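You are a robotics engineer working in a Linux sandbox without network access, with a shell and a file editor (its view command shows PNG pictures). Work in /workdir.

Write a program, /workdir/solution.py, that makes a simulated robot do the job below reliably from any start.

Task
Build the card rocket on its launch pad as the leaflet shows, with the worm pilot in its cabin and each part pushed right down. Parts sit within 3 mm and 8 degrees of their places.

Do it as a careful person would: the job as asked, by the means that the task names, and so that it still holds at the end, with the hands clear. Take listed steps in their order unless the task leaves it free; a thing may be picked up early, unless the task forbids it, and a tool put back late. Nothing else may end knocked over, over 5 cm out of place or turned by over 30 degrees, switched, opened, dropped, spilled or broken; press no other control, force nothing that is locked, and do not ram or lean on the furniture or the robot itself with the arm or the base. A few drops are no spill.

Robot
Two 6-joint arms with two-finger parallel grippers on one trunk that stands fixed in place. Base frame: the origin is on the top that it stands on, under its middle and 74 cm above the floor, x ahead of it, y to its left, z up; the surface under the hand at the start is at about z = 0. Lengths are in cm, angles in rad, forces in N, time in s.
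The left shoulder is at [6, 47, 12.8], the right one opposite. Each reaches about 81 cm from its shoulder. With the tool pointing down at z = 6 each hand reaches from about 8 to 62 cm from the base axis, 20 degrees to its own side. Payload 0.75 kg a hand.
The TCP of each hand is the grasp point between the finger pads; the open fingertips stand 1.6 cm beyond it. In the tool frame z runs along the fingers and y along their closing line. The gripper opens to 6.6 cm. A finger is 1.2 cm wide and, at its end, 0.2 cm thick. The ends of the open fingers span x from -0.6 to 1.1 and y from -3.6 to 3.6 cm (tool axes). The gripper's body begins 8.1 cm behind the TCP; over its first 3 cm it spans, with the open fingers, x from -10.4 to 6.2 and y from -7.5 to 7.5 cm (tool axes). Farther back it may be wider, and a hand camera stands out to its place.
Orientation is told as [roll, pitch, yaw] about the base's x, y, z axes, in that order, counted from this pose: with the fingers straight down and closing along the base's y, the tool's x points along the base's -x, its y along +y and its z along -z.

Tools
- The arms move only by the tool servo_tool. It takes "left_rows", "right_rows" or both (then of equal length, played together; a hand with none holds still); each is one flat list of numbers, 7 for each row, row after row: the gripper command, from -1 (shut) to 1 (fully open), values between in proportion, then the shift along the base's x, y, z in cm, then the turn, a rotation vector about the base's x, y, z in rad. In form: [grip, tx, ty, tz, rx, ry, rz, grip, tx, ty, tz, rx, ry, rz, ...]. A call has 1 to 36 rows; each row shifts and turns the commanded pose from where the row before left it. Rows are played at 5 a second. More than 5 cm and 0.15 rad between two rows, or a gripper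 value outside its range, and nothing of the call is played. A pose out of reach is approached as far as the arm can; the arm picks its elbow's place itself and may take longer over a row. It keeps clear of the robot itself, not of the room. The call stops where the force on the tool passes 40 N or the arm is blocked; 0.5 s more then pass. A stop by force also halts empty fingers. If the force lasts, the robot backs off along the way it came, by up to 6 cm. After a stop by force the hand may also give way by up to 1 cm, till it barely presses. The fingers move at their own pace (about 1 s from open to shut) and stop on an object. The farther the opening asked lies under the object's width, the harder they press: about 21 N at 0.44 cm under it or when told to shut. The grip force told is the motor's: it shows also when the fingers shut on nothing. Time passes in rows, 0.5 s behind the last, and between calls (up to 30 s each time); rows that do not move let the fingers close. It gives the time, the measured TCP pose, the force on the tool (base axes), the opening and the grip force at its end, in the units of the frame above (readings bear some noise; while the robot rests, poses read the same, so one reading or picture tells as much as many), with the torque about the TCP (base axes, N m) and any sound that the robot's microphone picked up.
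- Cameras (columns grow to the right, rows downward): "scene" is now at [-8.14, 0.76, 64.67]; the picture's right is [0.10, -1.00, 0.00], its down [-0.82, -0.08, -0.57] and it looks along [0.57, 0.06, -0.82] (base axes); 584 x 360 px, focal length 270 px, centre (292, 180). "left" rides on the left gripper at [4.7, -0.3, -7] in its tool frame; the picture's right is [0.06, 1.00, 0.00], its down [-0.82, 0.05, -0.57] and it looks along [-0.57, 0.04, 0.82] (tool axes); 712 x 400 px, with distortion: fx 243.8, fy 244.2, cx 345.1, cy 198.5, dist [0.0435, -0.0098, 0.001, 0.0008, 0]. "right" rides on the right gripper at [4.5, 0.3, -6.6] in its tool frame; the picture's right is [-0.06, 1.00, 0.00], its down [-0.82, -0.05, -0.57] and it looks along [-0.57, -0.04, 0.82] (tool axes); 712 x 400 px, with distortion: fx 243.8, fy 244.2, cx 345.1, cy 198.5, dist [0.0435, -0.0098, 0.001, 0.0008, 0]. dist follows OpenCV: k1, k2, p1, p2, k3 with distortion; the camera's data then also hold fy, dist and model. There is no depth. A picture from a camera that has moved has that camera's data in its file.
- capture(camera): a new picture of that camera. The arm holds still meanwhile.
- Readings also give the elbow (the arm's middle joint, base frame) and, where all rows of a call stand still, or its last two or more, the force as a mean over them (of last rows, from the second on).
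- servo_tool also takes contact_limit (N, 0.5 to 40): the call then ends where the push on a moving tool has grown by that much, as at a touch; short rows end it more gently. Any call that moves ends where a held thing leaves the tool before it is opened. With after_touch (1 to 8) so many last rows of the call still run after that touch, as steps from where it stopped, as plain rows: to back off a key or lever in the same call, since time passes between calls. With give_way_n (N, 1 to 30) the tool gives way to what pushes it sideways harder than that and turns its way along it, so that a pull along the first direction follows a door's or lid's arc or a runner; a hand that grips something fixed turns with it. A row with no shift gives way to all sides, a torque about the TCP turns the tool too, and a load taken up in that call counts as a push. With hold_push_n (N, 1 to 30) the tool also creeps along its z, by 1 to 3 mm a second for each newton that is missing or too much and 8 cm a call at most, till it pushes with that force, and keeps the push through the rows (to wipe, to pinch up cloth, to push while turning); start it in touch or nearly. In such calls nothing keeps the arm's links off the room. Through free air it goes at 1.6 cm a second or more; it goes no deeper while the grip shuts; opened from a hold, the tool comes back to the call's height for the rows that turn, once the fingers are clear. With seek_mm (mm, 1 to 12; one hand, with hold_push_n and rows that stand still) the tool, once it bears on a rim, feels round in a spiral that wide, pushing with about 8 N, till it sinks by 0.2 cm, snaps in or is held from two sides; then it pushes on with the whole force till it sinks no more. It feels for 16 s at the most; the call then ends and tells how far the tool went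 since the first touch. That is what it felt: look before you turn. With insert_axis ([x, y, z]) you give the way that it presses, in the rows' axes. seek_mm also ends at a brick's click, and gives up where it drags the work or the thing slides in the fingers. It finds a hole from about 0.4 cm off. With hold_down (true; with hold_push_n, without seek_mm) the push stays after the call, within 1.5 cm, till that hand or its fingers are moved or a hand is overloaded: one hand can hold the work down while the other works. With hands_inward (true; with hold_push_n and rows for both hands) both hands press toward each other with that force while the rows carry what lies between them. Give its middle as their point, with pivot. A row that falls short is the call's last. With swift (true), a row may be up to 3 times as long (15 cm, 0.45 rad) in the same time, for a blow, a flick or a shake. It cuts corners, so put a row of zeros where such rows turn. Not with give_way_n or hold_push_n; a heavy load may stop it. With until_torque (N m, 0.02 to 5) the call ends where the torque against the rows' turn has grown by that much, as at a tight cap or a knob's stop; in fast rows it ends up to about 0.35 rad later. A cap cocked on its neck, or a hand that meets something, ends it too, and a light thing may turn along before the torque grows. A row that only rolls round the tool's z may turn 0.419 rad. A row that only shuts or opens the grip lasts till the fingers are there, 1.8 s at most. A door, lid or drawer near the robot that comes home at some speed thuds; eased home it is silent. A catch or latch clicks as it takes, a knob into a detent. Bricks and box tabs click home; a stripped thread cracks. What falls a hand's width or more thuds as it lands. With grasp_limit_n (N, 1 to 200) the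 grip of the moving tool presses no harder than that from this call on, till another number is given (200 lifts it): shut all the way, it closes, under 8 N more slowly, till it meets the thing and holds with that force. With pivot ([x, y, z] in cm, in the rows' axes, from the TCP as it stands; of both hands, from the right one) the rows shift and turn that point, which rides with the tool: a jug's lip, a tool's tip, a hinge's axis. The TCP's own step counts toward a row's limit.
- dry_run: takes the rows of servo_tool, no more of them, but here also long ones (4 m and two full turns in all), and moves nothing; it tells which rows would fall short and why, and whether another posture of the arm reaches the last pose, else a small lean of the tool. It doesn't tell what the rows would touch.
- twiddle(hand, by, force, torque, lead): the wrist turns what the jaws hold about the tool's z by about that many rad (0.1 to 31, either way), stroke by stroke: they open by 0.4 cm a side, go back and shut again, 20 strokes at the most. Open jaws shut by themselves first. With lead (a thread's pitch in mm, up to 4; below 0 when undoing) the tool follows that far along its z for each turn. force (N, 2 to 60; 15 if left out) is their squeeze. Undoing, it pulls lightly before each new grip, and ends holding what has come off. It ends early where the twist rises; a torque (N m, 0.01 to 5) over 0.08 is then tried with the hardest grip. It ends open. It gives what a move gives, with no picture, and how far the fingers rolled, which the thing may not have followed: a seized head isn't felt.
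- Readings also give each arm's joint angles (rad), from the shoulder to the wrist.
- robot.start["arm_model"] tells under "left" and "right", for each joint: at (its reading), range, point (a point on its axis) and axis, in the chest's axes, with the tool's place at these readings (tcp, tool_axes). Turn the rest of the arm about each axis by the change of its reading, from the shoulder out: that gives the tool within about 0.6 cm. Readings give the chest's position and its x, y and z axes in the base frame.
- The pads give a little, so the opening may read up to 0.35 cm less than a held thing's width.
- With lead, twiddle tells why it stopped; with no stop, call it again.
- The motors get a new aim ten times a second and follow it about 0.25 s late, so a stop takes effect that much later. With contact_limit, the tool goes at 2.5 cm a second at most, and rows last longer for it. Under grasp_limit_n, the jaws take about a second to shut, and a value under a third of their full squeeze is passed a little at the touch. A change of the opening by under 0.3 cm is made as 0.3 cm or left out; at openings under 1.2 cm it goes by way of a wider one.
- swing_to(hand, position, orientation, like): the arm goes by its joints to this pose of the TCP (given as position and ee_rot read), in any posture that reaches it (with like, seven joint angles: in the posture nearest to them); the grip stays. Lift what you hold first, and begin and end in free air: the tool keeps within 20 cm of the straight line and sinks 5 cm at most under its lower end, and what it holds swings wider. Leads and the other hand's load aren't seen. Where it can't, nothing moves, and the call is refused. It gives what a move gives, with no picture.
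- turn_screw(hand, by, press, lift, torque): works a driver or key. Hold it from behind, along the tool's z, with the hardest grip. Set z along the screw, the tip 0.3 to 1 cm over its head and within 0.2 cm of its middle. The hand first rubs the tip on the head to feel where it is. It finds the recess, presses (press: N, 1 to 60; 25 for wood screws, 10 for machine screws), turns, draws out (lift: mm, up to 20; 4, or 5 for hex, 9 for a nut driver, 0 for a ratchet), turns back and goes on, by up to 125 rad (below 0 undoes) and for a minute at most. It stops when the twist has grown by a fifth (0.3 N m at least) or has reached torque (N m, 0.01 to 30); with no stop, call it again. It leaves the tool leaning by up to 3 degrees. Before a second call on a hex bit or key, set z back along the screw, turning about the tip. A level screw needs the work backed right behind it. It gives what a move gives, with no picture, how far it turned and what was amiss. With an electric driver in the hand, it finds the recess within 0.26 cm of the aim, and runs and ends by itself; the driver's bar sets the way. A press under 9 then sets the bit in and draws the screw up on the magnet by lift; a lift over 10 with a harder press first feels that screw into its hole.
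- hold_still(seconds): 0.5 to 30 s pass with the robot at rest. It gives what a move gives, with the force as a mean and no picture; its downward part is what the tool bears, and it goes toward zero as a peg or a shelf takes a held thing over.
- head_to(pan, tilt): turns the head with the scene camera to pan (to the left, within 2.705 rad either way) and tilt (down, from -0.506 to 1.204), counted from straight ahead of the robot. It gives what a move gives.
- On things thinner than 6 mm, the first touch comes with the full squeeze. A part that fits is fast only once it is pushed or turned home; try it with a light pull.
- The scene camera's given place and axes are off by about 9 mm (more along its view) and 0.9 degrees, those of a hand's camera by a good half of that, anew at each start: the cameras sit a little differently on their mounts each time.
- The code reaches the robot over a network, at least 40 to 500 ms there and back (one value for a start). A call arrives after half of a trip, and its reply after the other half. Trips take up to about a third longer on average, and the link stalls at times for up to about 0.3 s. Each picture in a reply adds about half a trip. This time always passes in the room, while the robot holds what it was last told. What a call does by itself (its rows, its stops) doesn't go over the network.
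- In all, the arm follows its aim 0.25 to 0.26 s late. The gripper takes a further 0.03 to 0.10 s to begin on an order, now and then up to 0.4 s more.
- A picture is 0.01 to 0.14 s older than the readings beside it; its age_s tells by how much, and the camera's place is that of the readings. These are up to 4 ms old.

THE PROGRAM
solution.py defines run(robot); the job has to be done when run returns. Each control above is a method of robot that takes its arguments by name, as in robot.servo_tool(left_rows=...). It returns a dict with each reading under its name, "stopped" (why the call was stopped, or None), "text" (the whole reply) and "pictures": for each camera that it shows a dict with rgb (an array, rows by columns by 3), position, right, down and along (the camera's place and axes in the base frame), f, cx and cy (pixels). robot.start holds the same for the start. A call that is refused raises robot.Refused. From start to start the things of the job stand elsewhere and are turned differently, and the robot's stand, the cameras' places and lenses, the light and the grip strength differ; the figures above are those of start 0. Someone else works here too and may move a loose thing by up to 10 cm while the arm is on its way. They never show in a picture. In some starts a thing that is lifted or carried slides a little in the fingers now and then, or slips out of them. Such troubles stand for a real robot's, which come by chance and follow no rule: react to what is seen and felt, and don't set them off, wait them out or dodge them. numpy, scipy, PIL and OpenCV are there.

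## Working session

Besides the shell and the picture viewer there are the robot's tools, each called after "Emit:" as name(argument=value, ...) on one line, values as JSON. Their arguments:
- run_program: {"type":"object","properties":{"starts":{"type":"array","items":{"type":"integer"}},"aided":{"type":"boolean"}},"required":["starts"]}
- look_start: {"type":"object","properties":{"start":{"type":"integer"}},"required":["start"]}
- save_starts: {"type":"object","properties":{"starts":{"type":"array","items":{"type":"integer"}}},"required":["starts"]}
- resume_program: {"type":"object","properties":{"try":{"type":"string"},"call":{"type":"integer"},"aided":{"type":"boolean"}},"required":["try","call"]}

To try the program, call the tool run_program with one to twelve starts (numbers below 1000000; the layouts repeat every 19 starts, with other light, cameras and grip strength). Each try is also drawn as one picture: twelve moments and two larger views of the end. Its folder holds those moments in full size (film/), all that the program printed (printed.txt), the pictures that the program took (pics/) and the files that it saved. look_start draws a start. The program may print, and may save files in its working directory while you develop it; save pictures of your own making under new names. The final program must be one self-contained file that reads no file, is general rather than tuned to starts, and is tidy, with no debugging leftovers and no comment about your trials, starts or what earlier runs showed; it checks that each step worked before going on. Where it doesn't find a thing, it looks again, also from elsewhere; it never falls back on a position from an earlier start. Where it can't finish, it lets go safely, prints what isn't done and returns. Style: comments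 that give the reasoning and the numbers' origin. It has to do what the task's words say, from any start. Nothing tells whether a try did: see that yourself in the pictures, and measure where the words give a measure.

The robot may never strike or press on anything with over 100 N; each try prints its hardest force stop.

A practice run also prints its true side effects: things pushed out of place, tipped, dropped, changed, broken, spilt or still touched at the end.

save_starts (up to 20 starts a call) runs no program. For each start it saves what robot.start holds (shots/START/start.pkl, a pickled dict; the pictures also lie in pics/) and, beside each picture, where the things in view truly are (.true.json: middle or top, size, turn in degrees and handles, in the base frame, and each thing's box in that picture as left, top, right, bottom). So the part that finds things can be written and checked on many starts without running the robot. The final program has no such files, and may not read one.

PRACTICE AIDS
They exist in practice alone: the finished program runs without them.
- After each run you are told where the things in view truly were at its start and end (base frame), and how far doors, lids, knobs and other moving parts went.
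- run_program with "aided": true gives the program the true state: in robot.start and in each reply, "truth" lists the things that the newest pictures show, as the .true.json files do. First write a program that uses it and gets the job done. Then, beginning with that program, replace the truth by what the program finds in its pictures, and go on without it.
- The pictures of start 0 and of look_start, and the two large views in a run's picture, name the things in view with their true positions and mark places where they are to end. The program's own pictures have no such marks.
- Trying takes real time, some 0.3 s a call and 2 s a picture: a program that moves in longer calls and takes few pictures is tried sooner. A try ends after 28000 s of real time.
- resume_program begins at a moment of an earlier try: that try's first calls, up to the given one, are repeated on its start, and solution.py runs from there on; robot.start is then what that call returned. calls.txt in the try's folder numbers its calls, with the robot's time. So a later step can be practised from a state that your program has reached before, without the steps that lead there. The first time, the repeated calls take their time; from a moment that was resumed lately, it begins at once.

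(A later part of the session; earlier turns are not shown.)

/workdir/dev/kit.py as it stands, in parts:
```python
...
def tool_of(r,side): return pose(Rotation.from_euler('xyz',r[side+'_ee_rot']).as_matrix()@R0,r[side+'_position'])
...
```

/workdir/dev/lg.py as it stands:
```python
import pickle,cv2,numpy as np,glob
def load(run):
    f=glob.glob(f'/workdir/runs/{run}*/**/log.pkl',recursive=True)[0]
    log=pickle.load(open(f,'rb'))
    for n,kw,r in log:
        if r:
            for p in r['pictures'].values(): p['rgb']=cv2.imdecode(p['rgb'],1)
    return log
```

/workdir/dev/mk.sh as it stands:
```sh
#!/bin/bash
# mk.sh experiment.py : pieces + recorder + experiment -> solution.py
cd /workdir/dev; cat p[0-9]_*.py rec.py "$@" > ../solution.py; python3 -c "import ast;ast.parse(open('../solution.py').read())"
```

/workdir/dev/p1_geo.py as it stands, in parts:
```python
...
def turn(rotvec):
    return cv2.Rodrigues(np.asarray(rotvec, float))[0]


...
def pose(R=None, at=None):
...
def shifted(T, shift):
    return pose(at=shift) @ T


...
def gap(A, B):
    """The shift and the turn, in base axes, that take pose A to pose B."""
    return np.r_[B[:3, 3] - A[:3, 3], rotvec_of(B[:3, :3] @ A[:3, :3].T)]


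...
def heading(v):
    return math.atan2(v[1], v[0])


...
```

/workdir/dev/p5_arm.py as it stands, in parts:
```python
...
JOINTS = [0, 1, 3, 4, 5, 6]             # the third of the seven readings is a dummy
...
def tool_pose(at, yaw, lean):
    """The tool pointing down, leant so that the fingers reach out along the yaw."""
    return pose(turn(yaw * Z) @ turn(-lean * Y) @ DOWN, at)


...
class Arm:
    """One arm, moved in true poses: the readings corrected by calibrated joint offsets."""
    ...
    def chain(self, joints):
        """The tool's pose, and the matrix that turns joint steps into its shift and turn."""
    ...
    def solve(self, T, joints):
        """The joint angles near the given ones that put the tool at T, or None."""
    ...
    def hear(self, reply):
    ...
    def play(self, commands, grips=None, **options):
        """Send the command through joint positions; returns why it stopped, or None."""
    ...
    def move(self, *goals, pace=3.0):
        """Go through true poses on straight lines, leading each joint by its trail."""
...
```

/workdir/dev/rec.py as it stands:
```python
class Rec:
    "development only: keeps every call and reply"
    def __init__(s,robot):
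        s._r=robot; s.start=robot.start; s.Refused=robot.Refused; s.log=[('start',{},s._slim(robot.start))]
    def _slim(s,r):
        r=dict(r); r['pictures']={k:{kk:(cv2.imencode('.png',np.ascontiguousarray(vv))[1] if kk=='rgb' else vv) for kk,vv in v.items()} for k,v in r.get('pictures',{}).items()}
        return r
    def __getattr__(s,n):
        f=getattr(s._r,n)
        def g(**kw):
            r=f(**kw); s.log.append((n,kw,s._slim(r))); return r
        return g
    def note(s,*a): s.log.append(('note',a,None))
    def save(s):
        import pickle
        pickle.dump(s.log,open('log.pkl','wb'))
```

View /workdir/start0/pics/000_scene.png

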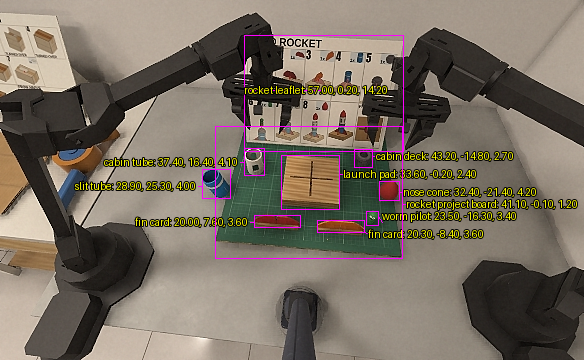

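```bash
cd /workdir/dev; cat ../runs/004_start0/solution.py | tail -40; python3 -c "
import cv2,glob,numpy as np
fs=sorted(glob.glob('/workdir/runs/004_start0/pics/0[0-9][0-9]_[lr]*.png'))[2:]
ims=[]
for f in fs:
    im=cv2.imread(f)[::-1,::-1].copy(); im=cv2.resize(im,None,fx=.55,fy=.55,interpolation=cv2.INTER_AREA); cv2.putText(im,f[-13:-4],(5,15),0,.5,(0,255,255)); ims.append(im)
cv2.imwrite('/workdir/v/a.png',np.vstack([np.hstack(ims[i:i+4]) for i in range(0,16,4)]))
"; ls ../runs/003_start0/pics
```

```text
from scipy.spatial.transform import Rotation as Rot
R0=np.diag([-1.,1.,-1.])
def rot_of(rpy): return Rot.from_euler('xyz',rpy).as_matrix()@R0
def Rz(a): return Rot.from_rotvec([0,0,a]).as_matrix()
def Ry(a): return Rot.from_rotvec([0,a,0]).as_matrix()
def Rx(a): return Rot.from_rotvec([a,0,0]).as_matrix()
class Arm:
    def __init__(s,robot,side):
        s.robot=robot; s.side=side; s.r=robot.start
        s.p=np.array(s.r[side+'_position'],float); s.R=rot_of(s.r[side+'_ee_rot']); s.grip=1.0
    def go(s,p,R=None,grip=None,step=3.0,hold=1,**kw):
        R=s.R if R is None else R
        if grip is not None: s.grip=grip
        d=np.array(p,float)-s.p; rv=Rot.from_matrix(R@s.R.T).as_rotvec()
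        n=max(1,int(np.ceil(max(np.linalg.norm(d)/step,np.linalg.norm(rv)/0.12))))
        rows=([s.grip]+list(d/n)+list(rv/n))*n+[s.grip,0,0,0,0,0,0]*hold
        s.r=s.robot.servo_tool(**{s.side+'_rows':[float(x) for x in rows]},**kw)
        s.p=np.array(p,float); s.R=R
        print(s.side,'cmd',np.round(s.p,2),'got',s.r[s.side+'_position'],s.r[s.side+'_ee_rot'],'F',s.r[s.side+'_wrist_force'],s.r['stopped'],list(s.r['pictures']))
        return s.r
CAM={'left':np.array([4.7,-0.3,-7.]),'right':np.array([4.5,0.3,-6.6])}
def view(A,target,yaw,pitch,dist,off=0.25):
    "put the target dist from the camera, off rad from the tool's z toward the picture's middle"
    R=Rz(yaw)@Ry(-pitch)@R0
    d=np.array([-np.sin(off),0,np.cos(off)])
    p=np.array(target)-R@(CAM[A.side]+d*dist)
    A.go(p,R)
    return A.robot.capture(camera=A.side)
def run(robot):
    L=Arm(robot,'left'); R=Arm(robot,'right')
    T={}
    for t in robot.start['truth']: T.setdefault(t['name'],[]).append(t['centre'])
    R.go([25,-28,24])
    def up(A): A.go([A.p[0],A.p[1],max(A.p[2],18)])
    for name,i,yaw,pitch,dist in [('cabin tube',0,-0.6,0.0,17),('cabin tube',0,-0.6,0.8,14),('slit tube',0,-0.6,0.0,17),('slit tube',0,-0.6,0.8,15),('fin card',0,0,0.0,17),('fin card',0,-0.3,0.7,15),('launch pad',0,0,0,19),('launch pad',0,-1.0,0.5,17)]:
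        view(L,T[name][i],yaw,pitch,dist,0.15); up(L)
    L.go([25,28,24],R0)
    for name,i,yaw,pitch,dist in [('fin card',1,0,0.0,17),('fin card',1,0.3,0.7,15),('worm pilot',0,1.1,0.0,14),('worm pilot',0,1.1,0.8,12),('nose cone',0,0.8,0,16),('nose cone',0,0.8,0.9,14),('cabin deck',0,0.9,0,14),('cabin deck',0,1.4,0.8,13)]:
        view(R,T[name][i],yaw,pitch,dist,0.15); up(R)
    R.go([25,-28,24],R0)
000_left.json
000_left.png
000_right.json
000_right.png
000_scene.json
000_scene.png
004_left.json
004_left.png
006_left.json
006_left.png
008_left.json
008_left.png
011_left.json
011_left.png
013_left.json
013_left.png
015_left.json
015_left.png
018_left.json
018_left.png
020_left.json
020_left.png
```

View /workdir/v/a.png

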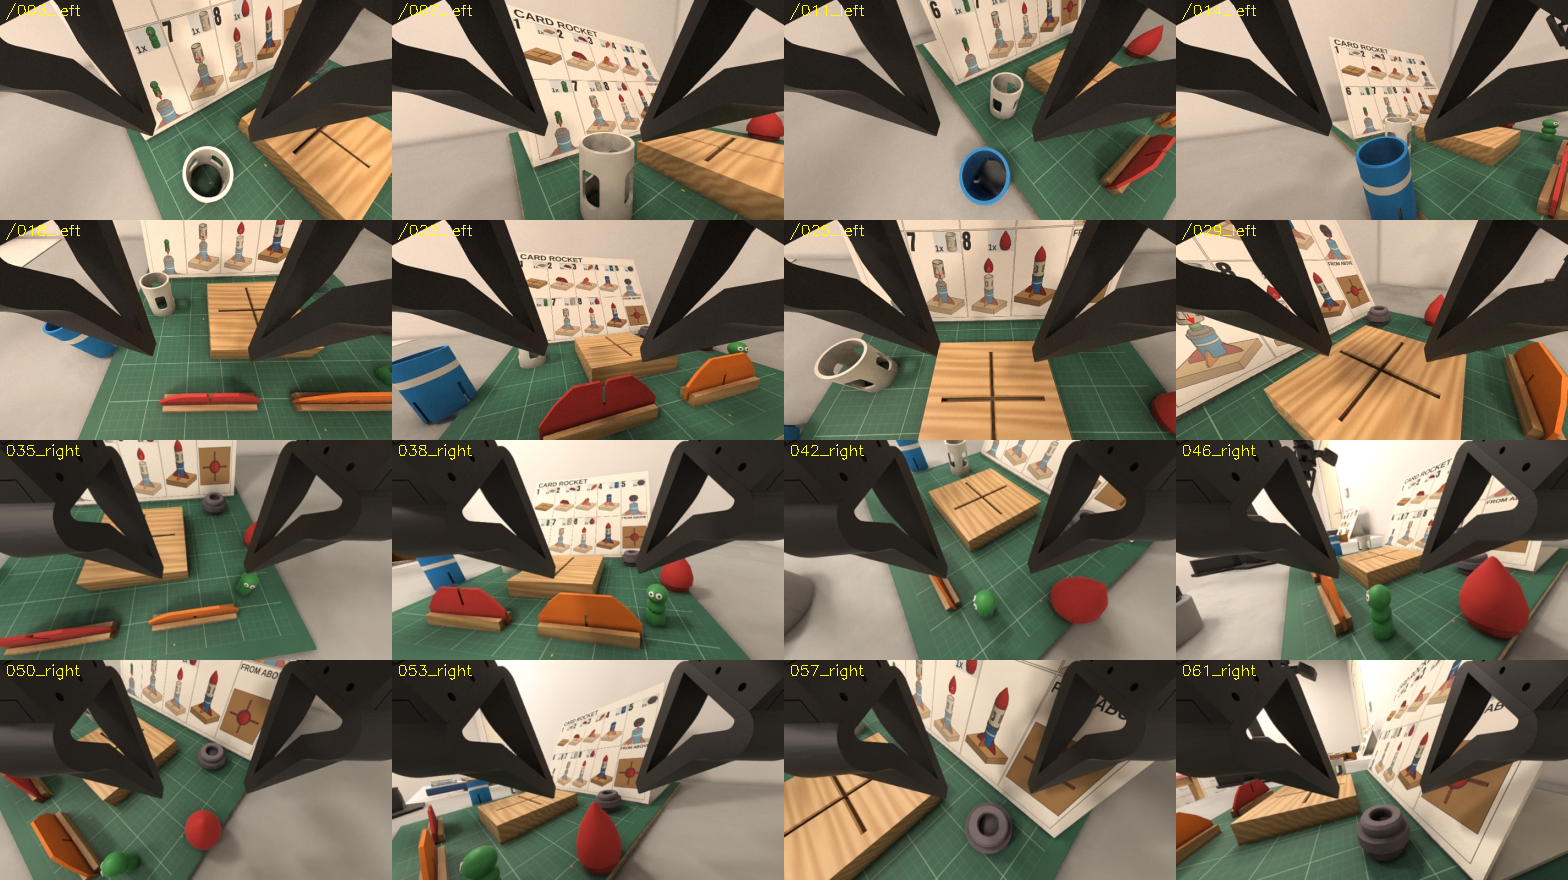

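```bash
cd /workdir/dev; cat > e3.py <<'EOF'
def run(robot):
    robot=Rec(robot); np.set_printoptions(precision=2,suppress=True,linewidth=200)
    out=open('out.txt','w')
    def P(*a): print(*a,file=out,flush=True)
    L,R=Arm(robot,'left'),Arm(robot,'right')
    pad=np.array([t for t in robot.start['truth'] if t['name']=='launch pad'][0]['centre']); 
    L.move(tool_pose([25,28,24],0,0)); R.move(tool_pose([25,-28,24],0,0))
    A=R; az=heading(pad-A.shoulder)
    G=tool_pose([pad[0],pad[1],16],az,0.4)
    A.move(shifted(G,[0,0,5]),G)
    c=A.joints+A.lag; q0=A.joints.copy()
    def show(tag): P(tag,'c',(c-q0)*1000,'q',(A.joints-q0)*1000,'lag',(c-A.joints)*1000,'F',A.force)
    show('arrive')
    for t in (0.5,0.5,1,2,4,8,16):
        A.hear(robot.hold_still(seconds=t)); A.lag=c-A.joints; show('hold %g'%t)
    def go(d,n):
        nonlocal c
        A.play([c+d*(k+1)/n for k in range(n)]); c=c+d
    amp=np.array([.001,.003,.003,.002,.002,.002])
    for s,m in ((1,5),(-1,14),(1,14)):
        for k in range(m):
            go(s*amp*[1,-1,1,1,-1,1],4); show('ramp %d'%s)
    for t in (0.5,0.5,1,2,4,8):
        A.hear(robot.hold_still(seconds=t)); A.lag=c-A.joints; show('hold %g'%t)
    robot.save()
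EOF
./mk.sh e3.py
```

```text
(no output)
```

Emit:
run_program(starts=[0], aided=true)

```text
start 0: the program ran to its end; ended at 123 s after 49 calls; force stops 0; side effects: none; picture: runs/010_start0/film.png
truly, at the start (base frame, cm): launch pad middle [33.6, -0.2, 2.4], turned -89.0 degrees; fin card middle [20.0, 7.6, 3.6], turned -89.0 degrees; fin card middle [20.3, -8.4, 3.6], turned -89.0 degrees; slit tube middle [28.9, 25.3, 4.0], turned 72.0 degrees; cabin deck middle [43.2, -14.8, 2.7], turned -12.0 degrees; worm pilot middle [23.5, -16.3, 3.4], turned -116.0 degrees; cabin tube middle [37.4, 16.4, 4.1], turned 19.0 degrees; nose cone middle [32.4, -21.4, 4.2], turned -157.0 degrees; rocket project board middle [41.1, -0.1, 1.2], turned -89.0 degrees; rocket leaflet middle [57.0, 0.2, 14.2], turned -89.0 degrees
truly, at the end (base frame, cm): launch pad middle [33.6, -0.2, 2.4], turned -89.0 degrees; fin card middle [20.0, 7.6, 3.6], turned -89.0 degrees; fin card middle [20.3, -8.4, 3.6], turned -89.0 degrees; slit tube middle [28.9, 25.3, 4.0], turned 72.0 degrees; cabin deck middle [43.2, -14.8, 2.7], turned -12.0 degrees; worm pilot middle [23.5, -16.3, 3.4], turned -116.0 degrees; cabin tube middle [37.4, 16.4, 4.1], turned 19.0 degrees; nose cone middle [32.4, -21.4, 4.2], turned -157.0 degrees; rocket project board middle [41.1, -0.1, 1.2], turned -89.0 degrees; rocket leaflet middle [57.0, 0.2, 14.2], turned -89.0 degrees
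```

```bash
cd /workdir; cat runs/010_start0/out.txt; tail -5 runs/010_start0/calls.txt | cut -c1-200
```

```text
arrive c [  3.39  15.22 -19.91 -10.11   5.68   2.72] q [0. 0. 0. 0. 0. 0.] lag [  3.39  15.22 -19.91 -10.11   5.68   2.72] F [0.6 1.9 1.8]
hold 0.5 c [  3.39  15.22 -19.91 -10.11   5.68   2.72] q [ 0.56 -0.41  5.88 -0.22 -3.48  0.6 ] lag [  2.83  15.63 -25.79  -9.89   9.16   2.12] F [1.  1.6 3. ]
hold 0.5 c [  3.39  15.22 -19.91 -10.11   5.68   2.72] q [ 0.39  0.44  5.74  1.02 -2.18 -0.18] lag [  3.    14.78 -25.66 -11.13   7.86   2.9 ] F [0.9 0.1 2.5]
hold 1 c [  3.39  15.22 -19.91 -10.11   5.68   2.72] q [-0.01  0.42  8.14  1.22 -4.55 -0.69] lag [  3.4   14.8  -28.05 -11.33  10.23   3.4 ] F [ 0.6 -0.3  2. ]
hold 2 c [  3.39  15.22 -19.91 -10.11   5.68   2.72] q [ 0.76  1.51  8.55  0.89 -5.06  0.2 ] lag [  2.63  13.71 -28.46 -11.    10.74   2.52] F [-0.1 -0.4  2.1]
hold 4 c [  3.39  15.22 -19.91 -10.11   5.68   2.72] q [ 1.08  2.27  9.91  1.62 -5.16 -1.74] lag [  2.31  12.95 -29.82 -11.73  10.84   4.46] F [-0.4 -0.7  1.8]
hold 8 c [  3.39  15.22 -19.91 -10.11   5.68   2.72] q [ 1.56  5.17  9.26  0.98 -5.43 -0.04] lag [  1.83  10.05 -29.17 -11.09  11.11   2.76] F [-1.1 -1.4  1.8]
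hold 16 c [  3.39  15.22 -19.91 -10.11   5.68   2.72] q [ 2.37  6.54 11.6   1.1  -8.14 -0.31] lag [  1.03   8.68 -31.52 -11.21  13.82   3.03] F [ 0.1 -0.9  0.2]
ramp 1 c [  4.39  12.22 -16.91  -8.11   3.68   4.72] q [ 1.09  6.37 11.67  3.1  -3.04 -0.61] lag [  3.3    5.85 -28.58 -11.21   6.72   5.33] F [-3.3 -5.2 -2.7]
ramp 1 c [  5.39   9.22 -13.91  -6.11   1.68   6.72] q [ 0.95  6.45 10.73  3.14 -0.17 -0.72] lag [  4.45   2.77 -24.64  -9.25   1.85   7.44] F [-2.9 -4.9 -2.7]
ramp 1 c [  6.39   6.22 -10.91  -4.11  -0.32   8.72] q [ 0.5   7.08  8.31 10.19  3.61 -1.89] lag [  5.89  -0.86 -19.23 -14.3   -3.93  10.61] F [-4.2 -5.8 -3.1]
ramp 1 c [ 7.39  3.22 -7.91 -2.11 -2.32 10.72] q [ 0.72  7.5   6.63 10.08  4.86 -1.61] lag [  6.67  -4.28 -14.54 -12.19  -7.18  12.33] F [ 0.3  0.1 -0.5]
ramp 1 c [ 8.39  0.22 -4.91 -0.11 -4.32 12.72] q [3.82 7.31 6.53 7.8  3.93 9.9 ] lag [  4.57  -7.09 -11.44  -7.91  -8.25   2.82] F [3.4 5.5 1.9]
ramp -1 c [ 7.39  3.22 -7.91 -2.11 -2.32 10.72] q [3.71 7.06 7.25 7.85 3.45 9.77] lag [  3.68  -3.84 -15.16  -9.96  -5.77   0.95] F [1.8 2.5 1.2]
ramp -1 c [  6.39   6.22 -10.91  -4.11  -0.32   8.72] q [ 2.28  6.87  9.7   6.97 -0.74  6.93] lag [  4.12  -0.65 -20.62 -11.08   0.41   1.79] F [0.4 3.1 0.3]
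ramp -1 c [  5.39   9.22 -13.91  -6.11   1.68   6.72] q [ 2.18  7.11  9.31  6.77 -0.48  2.28] lag [  3.21   2.11 -23.22 -12.88   2.16   4.44] F [-2.6 -3.5 -1.4]
ramp -1 c [  4.39  12.22 -16.91  -8.11   3.68   4.72] q [ 1.79  7.49  8.03  7.76  0.46 -0.44] lag [  2.6    4.73 -24.95 -15.87   3.22   5.16] F [-2.2 -4.  -1.1]
ramp -1 c [  3.39  15.22 -19.91 -10.11   5.68   2.72] q [ 0.13  7.29  6.62  6.95  2.12 -3.41] lag [  3.26   7.93 -26.54 -17.06   3.56   6.13] F [-1.3 -1.1 -0.5]
ramp -1 c [  2.39  18.22 -22.91 -12.11   7.68   0.72] q [-1.04  8.12  3.09  1.66  6.84 -4.53] lag [  3.43  10.1  -26.   -13.77   0.84   5.25] F [-4.8 -7.7 -2.9]
ramp -1 c [  1.39  21.22 -25.91 -14.11   9.68  -1.28] q [-0.3   7.5   3.53 -0.54  5.01 -3.68] lag [  1.69  13.72 -29.44 -13.57   4.67   2.4 ] F [-5.5 -8.5 -1.3]
ramp -1 c [  0.39  24.22 -28.91 -16.11  11.68  -3.28] q [-0.76 11.11 -2.35 -0.34  5.28 -4.2 ] lag [  1.16  13.11 -26.57 -15.77   6.4    0.92] F [-4.1 -7.5 -2.6]
ramp -1 c [ -0.61  27.22 -31.91 -18.11  13.68  -5.28] q [ -3.23  15.83  -8.5    1.64   9.81 -14.93] lag [  2.62  11.38 -23.41 -19.76   3.87   9.65] F [-2.9 -3.5  0. ]
ramp -1 c [ -1.61  30.22 -34.91 -20.11  15.68  -7.28] q [ -4.14  18.29 -10.95  -6.77  10.67 -15.26] lag [  2.53  11.93 -23.97 -13.34   5.01   7.98] F [-3.8 -6.7 -0.1]
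ramp -1 c [ -2.61  33.22 -37.91 -22.11  17.68  -9.28] q [ -4.36  19.98 -12.28  -6.68  10.31 -15.52] lag [  1.75  13.24 -25.64 -15.43   7.37   6.24] F [-0.6 -1.3  0.9]
ramp -1 c [ -3.61  36.22 -40.91 -24.11  19.68 -11.28] q [ -3.88  21.02 -11.46  -6.89   9.45 -14.96] lag [  0.27  15.2  -29.46 -17.22  10.23   3.68] F [-2.5 -4.5  0.2]
ramp -1 c [ -4.61  39.22 -43.91 -26.11  21.68 -13.28] q [ -5.32  24.67 -11.64  -7.16   7.97 -14.33] lag [  0.71  14.54 -32.28 -18.95  13.71   1.05] F [-3.8 -6.3 -0.6]
ramp -1 c [ -5.61  42.22 -46.91 -28.11  23.68 -15.28] q [ -5.89  28.32 -16.34  -9.96  12.94 -20.01] lag [  0.28  13.9  -30.58 -18.15  10.74   4.73] F [-5.7 -8.7 -2. ]
ramp 1 c [ -4.61  39.22 -43.91 -26.11  21.68 -13.28] q [ -5.85  29.05 -17.84  -9.98  13.71 -19.96] lag [  1.24  10.17 -26.07 -16.13   7.96   6.68] F [-4.9 -7.6 -2.1]
ramp 1 c [ -3.61  36.22 -40.91 -24.11  19.68 -11.28] q [ -5.55  29.8  -19.27 -10.13  15.39 -19.61] lag [  1.94   6.42 -21.65 -13.98   4.29   8.33] F [-0.7  0.2  2. ]
ramp 1 c [ -2.61  33.22 -37.91 -22.11  17.68  -9.28] q [ -5.92  29.89 -18.74  -7.67  14.82 -21.2 ] lag [  3.32   3.33 -19.18 -14.44   2.86  11.92] F [-2.  -3.9 -0.7]
ramp 1 c [ -1.61  30.22 -34.91 -20.11  15.68  -7.28] q [ -4.52  30.28 -19.16  -8.29  16.85 -19.58] lag [  2.91  -0.06 -15.75 -11.82  -1.17  12.3 ] F [0.4 0.  0.4]
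ramp 1 c [ -0.61  27.22 -31.91 -18.11  13.68  -5.28] q [ -3.87  29.75 -17.51  -6.35  13.79 -11.51] lag [  3.26  -2.53 -14.4  -11.76  -0.11   6.22] F [2.5 3.2 1.1]
ramp 1 c [  0.39  24.22 -28.91 -16.11  11.68  -3.28] q [ -3.93  29.58 -13.09  -6.33  10.53 -11.6 ] lag [  4.33  -5.36 -15.83  -9.78   1.15   8.32] F [4.3 5.8 1.8]
ramp 1 c [  1.39  21.22 -25.91 -14.11   9.68  -1.28] q [-1.4  29.72 -4.16 -0.84  4.52 -8.33] lag [  2.8   -8.5  -21.75 -13.27   5.16   7.04] F [3.6 7.2 0.6]
ramp 1 c [  2.39  18.22 -22.91 -12.11   7.68   0.72] q [ 0.25 28.49 -0.18 -1.49  1.74 -6.47] lag [  2.15 -10.27 -22.74 -10.62   5.94   7.19] F [3.1 3.9 0.2]
ramp 1 c [  3.39  15.22 -19.91 -10.11   5.68   2.72] q [ 2.   29.24 -1.37 -2.2   2.17 -4.46] lag [  1.4  -14.02 -18.54  -7.91   3.51   7.18] F [3.2 4.1 0.2]
ramp 1 c [  4.39  12.22 -16.91  -8.11   3.68   4.72] q [ 1.97 28.66 -1.45 -1.12  2.78  0.59] lag [  2.42 -16.44 -15.47  -6.99   0.9    4.13] F [ 2.5  4.1 -1.5]
ramp 1 c [  5.39   9.22 -13.91  -6.11   1.68   6.72] q [ 1.16 27.16  3.89  5.    3.94 -0.47] lag [  4.24 -17.95 -17.8  -11.11  -2.26   7.19] F [5.  8.6 1.3]
ramp 1 c [  6.39   6.22 -10.91  -4.11  -0.32   8.72] q [ 1.12 26.31  4.9   5.01  3.78 -0.51] lag [  5.27 -20.09 -15.81  -9.12  -4.1    9.23] F [4.6 7.3 0.7]
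ramp 1 c [ 7.39  3.22 -7.91 -2.11 -2.32 10.72] q [ 1.58 24.98 10.55  5.65 -2.56  0.44] lag [  5.81 -21.76 -18.47  -7.76   0.24  10.28] F [6.2 9.9 0. ]
ramp 1 c [ 8.39  0.22 -4.91 -0.11 -4.32 12.72] q [ 2.31 22.65 14.01 10.74 -3.82  5.04] lag [  6.09 -22.43 -18.92 -10.85  -0.5    7.68] F [ 2.   4.1 -2.2]
hold 0.5 c [ 8.39  0.22 -4.91 -0.11 -4.32 12.72] q [ 2.6  22.5  12.88 10.61 -2.55  5.4 ] lag [  5.79 -22.28 -17.79 -10.72  -1.77   7.32] F [ 3.1  3.9 -3.2]
hold 0.5 c [ 8.39  0.22 -4.91 -0.11 -4.32 12.72] q [ 2.61 20.94 14.12 10.6  -4.24  5.37] lag [  5.78 -20.73 -19.03 -10.71  -0.08   7.35] F [ 2.2  3.6 -1.6]
hold 1 c [ 8.39  0.22 -4.91 -0.11 -4.32 12.72] q [ 2.76 20.59 12.98 10.12 -2.77  6.73] lag [  5.63 -20.37 -17.89 -10.23  -1.55   5.99] F [ 2.1  2.5 -1.7]
hold 2 c [ 8.39  0.22 -4.91 -0.11 -4.32 12.72] q [ 1.69 19.79 11.8  12.45 -1.79  5.48] lag [  6.7  -19.57 -16.72 -12.56  -2.53   7.24] F [ 3.3  4.3 -1.4]
hold 4 c [ 8.39  0.22 -4.91 -0.11 -4.32 12.72] q [ 2.99 18.31 10.04 10.35  1.47  5.96] lag [  5.41 -18.09 -14.95 -10.46  -5.79   6.75] F [ 3.4  4.1 -1.3]
hold 8 c [ 8.39  0.22 -4.91 -0.11 -4.32 12.72] q [ 4.08 13.2  13.98 10.7  -1.34  4.86] lag [  4.31 -12.98 -18.89 -10.81  -2.98   7.86] F [ 2.1  3.2 -1.3]
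45 104.5 s hold_still
46 106.4 s hold_still
47 109.3 s hold_still
48 114.2 s hold_still
49 123.0 s hold_still
```

```bash
cd /workdir/dev; python3 -c "
from kit import *
log=load('010')
np.set_printoptions(precision=4)
for n,kw,r in log[3:30]:
    print(n,r['time'],np.array(r['right_position']),np.array(r['right_ee_rot']),np.array(r['right_joint angles']),np.array(r['right_elbow']))
print(log[4][2]['text'])
print(log[3][2]['text'])
"; cat ../runs/009_start0/out.txt
```

```text
servo_tool 7.6 [33.24 -0.55 15.2 ] [ 0.011 -0.384  1.035] [ 1.037  0.382  0.     1.346  0.012  1.031 -0.005] [ 14.49 -32.6   38.4 ]
hold_still 9.0 [33.18 -0.6  15.03] [ 0.011 -0.382  1.035] [ 1.037  0.384  0.     1.349  0.012  1.028 -0.005] [ 14.49 -32.6   38.4 ]
hold_still 10.4 [33.16 -0.61 14.98] [ 0.012 -0.38   1.035] [ 1.037  0.384  0.     1.351  0.012  1.028 -0.005] [ 14.49 -32.6   38.4 ]
hold_still 12.3 [33.17 -0.63 14.91] [ 0.012 -0.38   1.035] [ 1.037  0.384  0.     1.351  0.012  1.026 -0.005] [ 14.49 -32.6   38.4 ]
hold_still 15.2 [33.14 -0.61 14.84] [ 0.012 -0.379  1.035] [ 1.037  0.386  0.     1.353  0.012  1.026 -0.005] [ 14.5  -32.52  38.38]
hold_still 20.2 [33.1  -0.62 14.75] [ 0.012 -0.377  1.037] [ 1.038  0.386  0.     1.354  0.014  1.026 -0.005] [ 14.5  -32.52  38.38]
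hold_still 29.1 [33.1  -0.59 14.62] [ 0.012 -0.375  1.036] [ 1.038  0.387  0.     1.354  0.014  1.025 -0.007] [ 14.62 -32.5   38.3 ]
hold_still 46.0 [33.06 -0.57 14.48] [ 0.012 -0.374  1.037] [ 1.038  0.391  0.     1.354  0.014  1.025 -0.007] [ 14.6  -32.41  38.29]
servo_tool 47.7 [33.04 -0.67 14.45] [ 0.014 -0.369  1.035] [ 1.037  0.391  0.     1.354  0.016  1.03  -0.007] [ 14.6  -32.41  38.29]
servo_tool 49.4 [33.03 -0.7  14.46] [ 0.014 -0.367  1.035] [ 1.037  0.391  0.     1.353  0.016  1.031 -0.007] [ 14.6  -32.41  38.29]
servo_tool 51.0 [32.94 -0.66 14.49] [ 0.021 -0.365  1.032] [ 1.038  0.391  0.     1.353  0.021  1.035 -0.007] [ 14.6  -32.41  38.29]
servo_tool 52.7 [32.94 -0.64 14.52] [ 0.021 -0.365  1.032] [ 1.038  0.391  0.     1.351  0.021  1.035 -0.007] [ 14.6  -32.41  38.29]
servo_tool 54.4 [32.84 -0.56 14.54] [ 0.023 -0.366  1.024] [1.04  0.391 0.    1.351 0.019 1.033 0.005] [ 14.6  -32.41  38.29]
servo_tool 56.1 [32.84 -0.57 14.53] [ 0.023 -0.366  1.024] [1.04  0.391 0.    1.353 0.019 1.033 0.005] [ 14.6  -32.41  38.29]
servo_tool 57.8 [32.93 -0.6  14.48] [ 0.021 -0.368  1.026] [1.038 0.391 0.    1.353 0.019 1.031 0.002] [ 14.6  -32.41  38.29]
servo_tool 59.5 [32.94 -0.6  14.48] [ 0.019 -0.368  1.031] [ 1.038  0.391  0.     1.353  0.019  1.031 -0.003] [ 14.6  -32.41  38.29]
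servo_tool 61.1 [32.95 -0.59 14.5 ] [ 0.019 -0.368  1.033] [ 1.038  0.391  0.     1.353  0.019  1.031 -0.005] [ 14.6  -32.41  38.29]
servo_tool 62.8 [33.04 -0.64 14.55] [ 0.017 -0.368  1.035] [ 1.037  0.391  0.     1.351  0.019  1.031 -0.009] [ 14.6  -32.41  38.29]
servo_tool 64.5 [33.17 -0.72 14.6 ] [ 0.011 -0.366  1.038] [ 1.037  0.391  0.     1.349  0.012  1.037 -0.009] [ 14.6  -32.41  38.29]
servo_tool 66.3 [33.18 -0.7  14.63] [ 0.009 -0.368  1.039] [ 1.037  0.391  0.     1.347  0.012  1.037 -0.009] [ 14.6  -32.41  38.29]
servo_tool 67.9 [33.27 -0.59 14.65] [ 0.009 -0.37   1.039] [ 1.035  0.394  0.     1.342  0.012  1.037 -0.009] [ 14.69 -32.39  38.19]
servo_tool 69.6 [33.39 -0.58 14.59] [ 0.007 -0.367  1.047] [ 1.033  0.4    0.     1.333  0.012  1.042 -0.019] [ 14.8  -32.2   38.11]
servo_tool 71.3 [33.58 -0.64 14.54] [-0.002 -0.366  1.051] [ 1.033  0.401  0.     1.333  0.005  1.042 -0.021] [ 14.8  -32.2   38.11]
servo_tool 73.0 [33.61 -0.61 14.5 ] [-0.002 -0.366  1.051] [ 1.033  0.401  0.     1.333  0.005  1.04  -0.021] [ 14.8  -32.2   38.11]
servo_tool 74.7 [33.59 -0.6  14.42] [-0.002 -0.365  1.051] [ 1.033  0.403  0.     1.333  0.005  1.04  -0.021] [ 14.9  -32.2   38.01]
servo_tool 76.4 [33.68 -0.61 14.24] [-0.002 -0.363  1.049] [ 1.031  0.408  0.     1.332  0.005  1.04  -0.021] [ 14.91 -32.12  37.99]
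servo_tool 78.1 [33.76 -0.63 14.18] [-0.007 -0.359  1.056] [ 1.031  0.412  0.     1.328  0.002  1.044 -0.026] [ 15.01 -31.98  37.91]
time: 9.0
left_position: [24.71, 27.89, 24.34]
left_ee_rot: [-0.003, -0.002, -0.002]
left_wrist_force: [2.2, -3.5, 0.3]
left_mean force: [2.36, -3.76, 0.78]
left_torque: [-0.05, -0.17, 0.02]
left_opening: 6.59
left_gripper_force: 0.0
left_joint angles: [0.796, -0.304, 0.0, 1.838, 0.002, 1.606, 0.794]
left_elbow: [3.69, 49.39, 43.21]
right_position: [33.18, -0.6, 15.03]
right_ee_rot: [0.011, -0.382, 1.035]
right_wrist_force: [1.0, 1.6, 3.0]
right_mean force: [0.89, 1.06, 3.0]
right_torque: [-0.21, 0.09, 0.01]
right_opening: 6.59
right_gripper_force: 0.0
right_joint angles: [1.037, 0.384, 0.0, 1.349, 0.012, 1.028, -0.005]
right_elbow: [14.49, -32.6, 38.4]
chest position: [-0.0, 0.02, 12.78]
chest axes: [[1.0, 0.0, 0.0], [0.0, 1.0, 0.0], [0.0, 0.0, 1.0]]
head pan, tilt: [0.096, 0.965]
time: 7.6
left_position: [24.72, 27.87, 24.34]
left_ee_rot: [-0.003, -0.002, -0.002]
left_wrist_force: [2.2, -3.7, 1.2]
left_torque: [-0.09, -0.17, 0.03]
left_opening: 6.59
left_gripper_force: 0.0
left_joint angles: [0.796, -0.304, 0.0, 1.838, 0.002, 1.606, 0.794]
left_elbow: [3.72, 49.29, 43.2]
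right_position: [33.24, -0.55, 15.2]
right_ee_rot: [0.011, -0.384, 1.035]
right_wrist_force: [0.6, 1.9, 1.8]
right_torque: [-0.15, 0.0, -0.02]
right_opening: 6.59
right_gripper_force: 0.0
right_joint angles: [1.037, 0.382, 0.0, 1.346, 0.012, 1.031, -0.005]
right_elbow: [14.49, -32.6, 38.4]
right joints allow a turn about the tool's z of: [2.967, -2.967]
chest position: [-0.0, 0.02, 12.78]
chest axes: [[1.0, 0.0, 0.0], [0.0, 1.0, 0.0], [0.0, 0.0, 1.0]]
head pan, tilt: [0.096, 0.965]
tiny z 0.0005 mean [-1.5  0.1 -7.1 13.1 12.3  4.7] sd [0.23 0.07 0.3  0.71 0.74 0.59]
    tang [ 0.1  0.2  0.2  0.2  0.1  0.   0.  -0.  -0.   0.   0.   0.1] rad [-2.  -1.9 -1.7 -1.6 -1.6 -1.5 -1.5 -1.4 -1.4 -1.3 -1.3 -1.2]
tiny z 0.005 mean [-1.2  0.2 -7.9 13.4 13.2  5.2] sd [0.06 0.15 0.1  0.   0.99 0.37]
    tang [0.  0.  0.  0.1 0.1 0.1 0.3 0.3 0.3 0.4 0.4 0.5] rad [-1.2 -1.3 -1.3 -1.2 -1.2 -1.1 -1.3 -1.2 -1.2 -1.1 -1.3 -1.2]
tiny z 0.02 mean [-1.2  1.  -7.9 13.4 14.3  6. ] sd [0.09 0.22 0.12 0.   0.47 0.  ]
    tang [0.5 0.6 0.9 1.  1.1 1.2 1.1 1.2 1.2 1.1 1.1 0.9] rad [-1.2 -1.2 -1.4 -1.2 -1.1 -1.2 -1.2 -1.2 -1.1 -1.  -1.1 -1.1]
tiny z 0.06 mean [-1.1  0.7 -8.4 13.4 15.   6. ] sd [0.06 0.08 0.17 0.   0.   0.  ]
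    tang [0.8 0.7 0.8 0.7 0.7 0.7 0.7 0.6 0.6 0.6 0.5 0.6] rad [-1.  -1.1 -1.  -1.  -1.  -1.  -1.  -1.1 -1.1 -1.2 -1.1 -1. ]
down 3cm in 1 {} mean [-1.1  1.1 -6.8 13.4 16.4  7.2] sd [1.27 1.3  2.16 0.01 5.29 0.99]
    tang [-0.3 -0.1 -0.   0.4  0.8  1.1  0.6  4.1  2.2  2.2] rad [-2.  -1.  -1.3 -0.5 -0.4 -1.2  0.6  0.3 -1.2 -4.2]
down 3cm in 4 {} mean [-0.4  0.9 -5.2 13.4 12.1  5.8] sd [0.95 0.24 2.54 0.01 3.3  0.6 ]
    tang [1.2 0.3 0.9 1.1 1.1 0.9 0.9 0.7 0.7 0.9] rad [-0.8  0.4 -1.4  1.  -1.6 -0.5 -1.6  0.3  1.  -0.8]
down 3cm in 12 {} mean [-0.3  0.9 -5.4 13.2 12.   7. ] sd [0.64 0.53 1.18 0.58 2.49 0.96]
    tang [ 1.3  1.   1.3  1.2  1.1  1.9 -0.   0.6  0.4  0.5] rad [-1.  -1.4 -0.3 -0.7  0.1  0.5 -0.8 -0.5  0.2  0.6]
down 3cm in 4 {'contact_limit': 30} mean [-0.8  0.6 -6.3 13.4 13.5  7. ] sd [0.79 0.51 1.47 0.01 2.97 1.  ]
    tang [ 0.6  0.6  0.2 -0.1  0.3  1.6  1.4  0.5  0.3  0.6] rad [ 0.1 -0.2 -0.  -1.8 -2.2 -0.4 -0.7 -1.8 -0.4 -0.4]
down 3cm +hold mean [-0.4  0.6 -5.7 13.4 12.3  6.4] sd [0.6  0.65 1.24 0.   2.15 0.66]
    tang [0.2 0.5 0.2 0.4 0.3 0.3 0.4 0.4 2.  1.9] rad [-0.3 -0.6 -0.7 -1.3 -0.5  0.4  0.9 -0.3 -0.1 -1. ]
down 3cm +tiny mean [-1.4  1.1 -8.2 13.4 15.4  6.1] sd [0.91 0.35 1.79 0.   3.07 0.3 ]
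    tang [1.5 1.3 1.4 1.1 0.6 0.6 0.7 1.5 1.4 1.2] rad [-2.6 -2.6 -1.8 -1.3 -1.  -1.4 -0.  -0.3 -2.4 -0.5]
```

```bash
cd /workdir/dev; cat > t7.py <<'EOF'
from kit import *
log=load(sys.argv[1])
class RB: start=log[0][2]
A=Arm(RB,'right'); C=None
np.set_printoptions(precision=1)
C=tool_of(log[0][2],'right')
for n,kw,r in log[1:]:
    if n=='servo_tool' and 'right_rows' in kw:
        for row in np.reshape(kw['right_rows'],(-1,7)): C=pose(turn(row[4:])@C[:3,:3],C[:3,3]+row[1:4])
    if n=='capture': continue
    T=tool_of(r,'right'); q0=np.array(r['right_joint angles'])[JOINTS]
    H,J=A.chain(q0); W=np.r_[[1/.005]*3,[1/.0005]*3]
    q=q0+np.linalg.lstsq(np.vstack([J*W[:,None],np.eye(6)/.0005]),np.r_[gap(H,T)*W,np.zeros(6)],rcond=None)[0]
    c=A.solve(C,q)
    tau=-(J.T@np.r_[np.array(r['right_wrist_force'])/100,r['right_torque']])
    print(n[:5],'lag',(c-q)*1000,'tau/K',tau/np.array([100,265,227,10,37,10])*1000,'noise',(tau/np.array([100,265,227,10,37,10])-(c-q))*1000,'fit',(q-q0)*1000)
EOF
python3 t7.py 010
```

```text
servo lag [-0.2 -0.1  0.2  0.3 -0.1 -2.4] tau/K [ -2.5  -0.4   0.1 -10.6  -1.7   1. ] noise [ -2.2  -0.3  -0.1 -10.9  -1.5   3.4] fit [-0.9 -0.   0.9 -0.2  0.7 -0.2]
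servo lag [ -3.6 -14.7  18.7   1.6  -3.2  -2.1] tau/K [-1.5  0.3  9.8 -8.  43.2 -4. ] noise [ 2.1 15.1 -8.9 -9.6 46.4 -1.8] fit [-0.7 -1.   0.3 -0.6  1.2  0.4]
servo lag [  5.7  11.8  -7.5 -17.    2.    9.4] tau/K [-2.2  3.   4.4 -0.9  9.9  0.9] noise [-7.9 -8.9 11.8 16.1  7.8 -8.5] fit [-0.6 -0.1 -0.5 -0.2 -0.2 -0.1]
hold_ lag [  5.3  11.4 -11.8 -17.1   4.    9.2] tau/K [0.2 5.1 5.8 3.2 9.3 1.8] noise [-5.1 -6.3 17.6 20.3  5.4 -7.4] fit [-0.2 -1.6  0.8 -0.1  0.8  0. ]
hold_ lag [  5.2  11.2 -12.9 -17.5   4.1   9.3] tau/K [ 3.7  4.4  3.9 18.2  3.4  3.9] noise [-1.5 -6.8 16.9 35.7 -0.8 -5.3] fit [-0.1 -1.4  0.   0.3  0.6 -0. ]
hold_ lag [  5.5  10.7 -14.4 -17.5   5.5   9.4] tau/K [ 4.1  3.4  2.6 18.9 -0.3 -1.5] noise [ -1.4  -7.3  17.   36.4  -5.8 -10.9] fit [-0.4 -1.   1.5  0.3  1.2 -0.2]
hold_ lag [  4.9   9.7 -15.  -17.6   6.2   9.2] tau/K [ 0.5  3.8  2.5  3.  -1.1  1.3] noise [-4.4 -5.9 17.5 20.6 -7.2 -7.9] fit [ 0.2 -2.   0.1  0.4  0.6  0.1]
hold_ lag [  4.6   9.  -16.4 -18.5   6.2  10.2] tau/K [ 0.1  3.3  1.6  2.1 -3.2 -0.1] noise [ -4.5  -5.7  18.   20.6  -9.4 -10.3] fit [-0.4 -1.2  0.4 -0.7  0.6 -0.9]
hold_ lag [  4.5   6.6 -16.5 -19.    7.3  10.8] tau/K [-1.1  3.6  0.8 -2.6 -6.8 -1.1] noise [ -5.6  -3.   17.4  16.4 -14.2 -11.9] fit [-0.4  0.2  0.6 -0.2  0.4  0.4]
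hold_ lag [  3.8   4.1 -16.7 -19.1   7.6  10.9] tau/K [ 3.1  0.4 -0.5 11.2 -3.8 -1. ] noise [ -0.7  -3.7  16.2  30.4 -11.3 -12. ] fit [ 0.4 -1.3  0.8 -0.1  0.2  0.3]
servo lag [  6.    1.2 -13.8 -19.    0.5  13. ] tau/K [ -1.6  -4.5 -10.1   2.5 -31.8   5.5] noise [ -7.6  -5.7   3.7  21.5 -32.3  -7.6] fit [ 0.2 -1.4  0.8 -0.2  0.3  0.2]
servo lag [  7.1  -1.6 -10.5 -17.   -3.4  15.1] tau/K [ -0.2  -4.4  -9.5   4.1 -29.    1.4] noise [ -7.3  -2.8   0.9  21.  -25.6 -13.7] fit [ 0.  -1.6  1.5 -0.2  1.3  0.1]
servo lag [  8.   -4.7  -6.  -20.5  -8.4  17. ] tau/K [ -3.8  -5.  -11.6  -4.1 -36.3   1.6] noise [-11.8  -0.3  -5.6  16.4 -27.9 -15.4] fit [-0.9 -1.5 -0.1  0.4  0.3  0.2]
servo lag [  8.9  -8.   -1.7 -18.6 -11.   18.9] tau/K [ 1.3 -0.6 -0.   8.7  3.6  0.3] noise [ -7.5   7.4   1.7  27.3  14.7 -18.6] fit [-0.7 -1.2  0.6  0.4  0.9  0.3]
servo lag [  6.9 -10.6   1.  -14.5 -11.5   9.3] tau/K [ 0.6  2.6  8.9 -4.2 30.2  1. ] noise [-6.2 13.2  7.8 10.3 41.7 -8.2] fit [ 0.3 -1.5  0.9  0.3  1.5 -0.1]
servo lag [  5.9  -7.3  -2.9 -16.5  -8.9   7.3] tau/K [ 1.5  1.7  4.5  7.8 13.6  1.9] noise [-4.4  8.9  7.4 24.2 22.5 -5.4] fit [ 0.2 -1.9 -0.2  0.3  0.9 -0.1]
servo lag [  6.6  -4.9  -6.7 -18.2  -4.7   8.5] tau/K [ -6.6  -0.5   2.4 -12.4   8.3   3.7] noise [-13.2   4.3   9.1   5.8  13.   -4.7] fit [ 0.6 -1.3  0.7 -0.   0.6 -0.3]
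servo lag [  5.7  -2.   -9.6 -20.1  -2.7  11.4] tau/K [ -2.4  -2.   -6.2 -11.7 -20.5  -3.1] noise [ -8.2  -0.    3.4   8.4 -17.8 -14.5] fit [ 0.4 -1.2  0.6 -0.1  0.6 -0.2]
servo lag [  4.9   1.1 -12.1 -22.4  -0.7  11.4] tau/K [  0.9  -1.9  -6.5   0.1 -24.5  -3.6] noise [ -4.   -2.9   5.6  22.5 -23.8 -15.1] fit [ 0.3 -1.3  0.1  0.2  0.6 -0.2]
servo lag [  5.7   4.4 -13.9 -24.1   0.2  13.1] tau/K [ -2.8  -1.5  -3.2  -8.8 -13.3  -2.7] noise [ -8.4  -5.8  10.7  15.4 -13.5 -15.8] fit [-0.5 -1.6  1.  -0.1  1.6  0.1]
servo lag [  5.4   6.7 -13.6 -19.6  -2.6  11.2] tau/K [ -1.6  -4.5 -13.2  -9.3 -45.5  -0.4] noise [ -7.  -11.2   0.4  10.3 -42.9 -11.6] fit [-1.2 -0.9 -0.3  0.4  0.3  0.1]
servo lag [  4.1   9.6 -15.5 -20.8  -0.6   9.3] tau/K [ -2.3  -1.8 -12.5 -10.  -52.5  -2.1] noise [ -6.5 -11.3   3.   10.8 -51.9 -11.5] fit [-1.  -0.8  0.6 -0.4  0.3 -0.1]
servo lag [  3.6   9.2 -13.  -23.    1.6   7.6] tau/K [  1.5  -4.  -12.3   0.2 -43.3  -2.9] noise [ -2.1 -13.2   0.7  23.2 -44.9 -10.5] fit [ 0.5 -0.4  0.2 -0.2  0.1 -0.4]
servo lag [  4.7   6.7  -8.5 -25.8  -2.3  15.5] tau/K [ -3.8   0.2  -4.8  -5.6 -23.5   1.4] noise [ -8.5  -6.5   3.7  20.2 -21.2 -14.1] fit [ 0.4 -1.   1.7  0.6  1.  -0.3]
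servo lag [  4.9   8.  -10.4 -20.3   0.2  15. ] tau/K [  0.9   0.3  -8.2  -2.4 -39.2  -2.9] noise [ -4.   -7.7   2.2  17.9 -39.5 -17.9] fit [-0.7 -0.3  0.6  0.1  0.4  0.2]
servo lag [  4.1  10.  -13.3 -22.3   4.   13.1] tau/K [  0.6   1.2  -0.9  -0.1 -10.9   0.7] noise [ -3.5  -8.8  12.4  22.2 -15.  -12.4] fit [-0.9  0.7  0.6  0.   0.5  0.2]
servo lag [  2.7  11.6 -16.4 -24.4   6.   11. ] tau/K [  1.    0.6  -5.1   0.4 -26.2  -2.6] noise [ -1.7 -10.9  11.2  24.7 -32.2 -13.6] fit [-0.5  0.2  0.7  0.1  0.5  0.3]
servo lag [  3.3  10.4 -18.1 -26.4   8.3   8.8] tau/K [  0.   -0.8  -8.6  -1.1 -38.   -2.1] noise [ -3.2 -11.2   9.5  25.3 -46.3 -10.9] fit [-0.1 -0.7  0.5  0.2  0.2  0.5]
servo lag [  2.7   9.9 -16.9 -25.3   5.9  12. ] tau/K [ -1.7  -2.8 -13.2 -10.5 -51.   -6.5] noise [ -4.4 -12.7   3.7  14.8 -57.  -18.5] fit [-0.6 -1.2  0.3  0.1  0.5  0.3]
servo lag [  3.7   6.3 -12.6 -23.3   3.5  14. ] tau/K [ -1.5  -3.1 -12.   -9.9 -44.4  -3.5] noise [ -5.1  -9.4   0.7  13.4 -47.9 -17.5] fit [-0.5 -0.6  1.   0.1  1.   0.3]
servo lag [  4.3   3.   -9.1 -21.    0.8  14.7] tau/K [-4.2  3.4  2.2 -5.3 -2.1  5.9] noise [-8.5  0.4 11.3 15.7 -2.9 -8.8] fit [-0.2 -0.3  0.4 -0.3  0.7 -0.5]
servo lag [  5.3  -0.5  -6.  -20.3  -1.3  17.1] tau/K [  1.2  -1.4  -5.9  11.6 -24.6   4.9] noise [ -4.1  -0.9   0.1  31.9 -23.3 -12.1] fit [-0.2 -1.8  0.3  0.1  0.9 -0.8]
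servo lag [  5.2  -3.7  -2.8 -18.5  -5.1  18.6] tau/K [ 2.   1.2  1.3  7.6  4.6 -0.3] noise [ -3.3   4.9   4.1  26.1   9.7 -18.9] fit [ 0.9 -1.5  0.1  0.3  0.7 -0.4]
servo lag [  5.6  -6.7  -0.5 -18.5  -5.2  13.1] tau/K [ 2.4  1.6  5.5 15.  19.3  5.7] noise [-3.2  8.3  5.9 33.5 24.5 -7.3] fit [-0.4 -1.6  0.7  0.3  0.8  0.2]
servo lag [  6.6 -10.1  -0.7 -16.5  -5.7  15.1] tau/K [ 3.8  2.8  9.8 15.9 35.6  3. ] noise [ -2.8  12.9  10.5  32.4  41.2 -12.1] fit [-0.5 -1.2 -0.1  0.2 -0.7  0.2]
servo lag [  5.1 -12.4  -8.4 -19.8   0.8  13.9] tau/K [-2.5  0.4  8.8 -2.1 37.6 -1.6] noise [ -7.5  12.8  17.2  17.7  36.8 -15.5] fit [ 0.1 -1.8  0.5  0.6  1.   0.3]
servo lag [  4.9 -14.6  -8.6 -18.8   0.6  15.6] tau/K [ 3.6  0.4  5.8 12.9 26.5  2.3] noise [ -1.3  15.   14.3  31.8  25.8 -13.3] fit [-0.8 -0.7  1.7 -0.4  1.1  0.6]
servo lag [  4.4 -17.6  -5.8 -16.6  -0.4  15.8] tau/K [ 3.6  0.5  6.1 11.6 28.1  1. ] noise [ -0.7  18.   11.9  28.2  28.5 -14.8] fit [-0.2 -0.6 -0.1 -0.6  0.2  0.4]
servo lag [  5.1 -20.   -2.9 -14.7  -2.7  11.4] tau/K [ 0.2 -2.6  3.4 11.  25.8  6.2] noise [-4.9 17.4  6.3 25.7 28.5 -5.2] fit [ 0.1 -1.2 -0.1 -0.5  0.5 -0.2]
servo lag [  6.6 -21.3  -5.6 -17.9  -5.3  13.5] tau/K [ 0.3  1.9 12.2  5.  49.4 -0.4] noise [ -6.3  23.1  17.8  22.9  54.7 -13.9] fit [-0.4 -0.9  0.6 -0.3  1.1 -0.3]
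servo lag [  7.6 -23.7  -3.1 -15.9  -7.6  15.5] tau/K [ 1.5  0.8 10.   6.7 42.7  1.8] noise [ -6.1  24.6  13.1  22.6  50.3 -13.7] fit [-0.4 -1.5  1.1 -0.3  1.5 -0.4]
servo lag [  8.2 -25.6  -5.3 -14.5  -4.   17.1] tau/K [ 2.  -1.1 11.7 13.2 53.6  2.7] noise [ -6.1  24.5  16.9  27.7  57.7 -14.4] fit [ 0.  -0.6  1.2  0.3  1.   0.1]
servo lag [  8.6 -26.5  -5.3 -18.1  -5.4  14.5] tau/K [-2.  -3.8  2.3  2.4 24.6  5.8] noise [-10.6  22.8   7.6  20.4  30.   -8.6] fit [ 0.6 -1.6  0.2 -0.1  0.3 -0.3]
hold_ lag [  8.5 -26.1  -4.6 -18.6  -6.1  14.5] tau/K [ 3.3 -6.   0.9 18.5 23.2  7.6] noise [-5.2 20.1  5.5 37.1 29.3 -6.9] fit [ 0.6 -0.1  1.5 -0.6  1.  -0.4]
hold_ lag [  8.5 -25.5  -3.9 -18.6  -6.8  14.6] tau/K [-0.2 -2.8  2.7  5.3 22.5  7.8] noise [-8.7 22.7  6.6 23.9 29.4 -6.8] fit [ 0.6 -0.7  0.8 -0.6 -0.2 -0.4]
hold_ lag [  8.6 -24.5  -4.  -18.7  -7.   14.1] tau/K [ 2.7 -3.   1.4 14.9 17.4  4.8] noise [-5.8 21.6  5.4 33.6 24.3 -9.3] fit [ 0.6  0.4  0.9 -0.5 -0.1  0.1]
hold_ lag [  9.1 -23.5  -3.4 -19.4  -7.2  14.1] tau/K [ 3.8 -2.7  3.9  3.8 27.2 -2.5] noise [ -5.3  20.8   7.3  23.2  34.4 -16.6] fit [ 0.1 -0.7  0.3  0.2  0.1  0.1]
hold_ lag [  8.2 -21.   -3.5 -18.7  -8.   14.4] tau/K [ 4.8 -2.7  3.7 10.  25.3 -1.6] noise [ -3.5  18.4   7.3  28.6  33.3 -16. ] fit [ 0.9 -0.1  0.4 -0.5  1.  -0.2]
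hold_ lag [  6.8 -17.4  -4.7 -18.   -8.3  14.5] tau/K [ 1.  -2.9  1.9 -2.5 16.1 -0.5] noise [ -5.8  14.5   6.5  15.4  24.5 -15. ] fit [ 0.4 -1.8  1.6 -0.2  1.3 -0.3]
```

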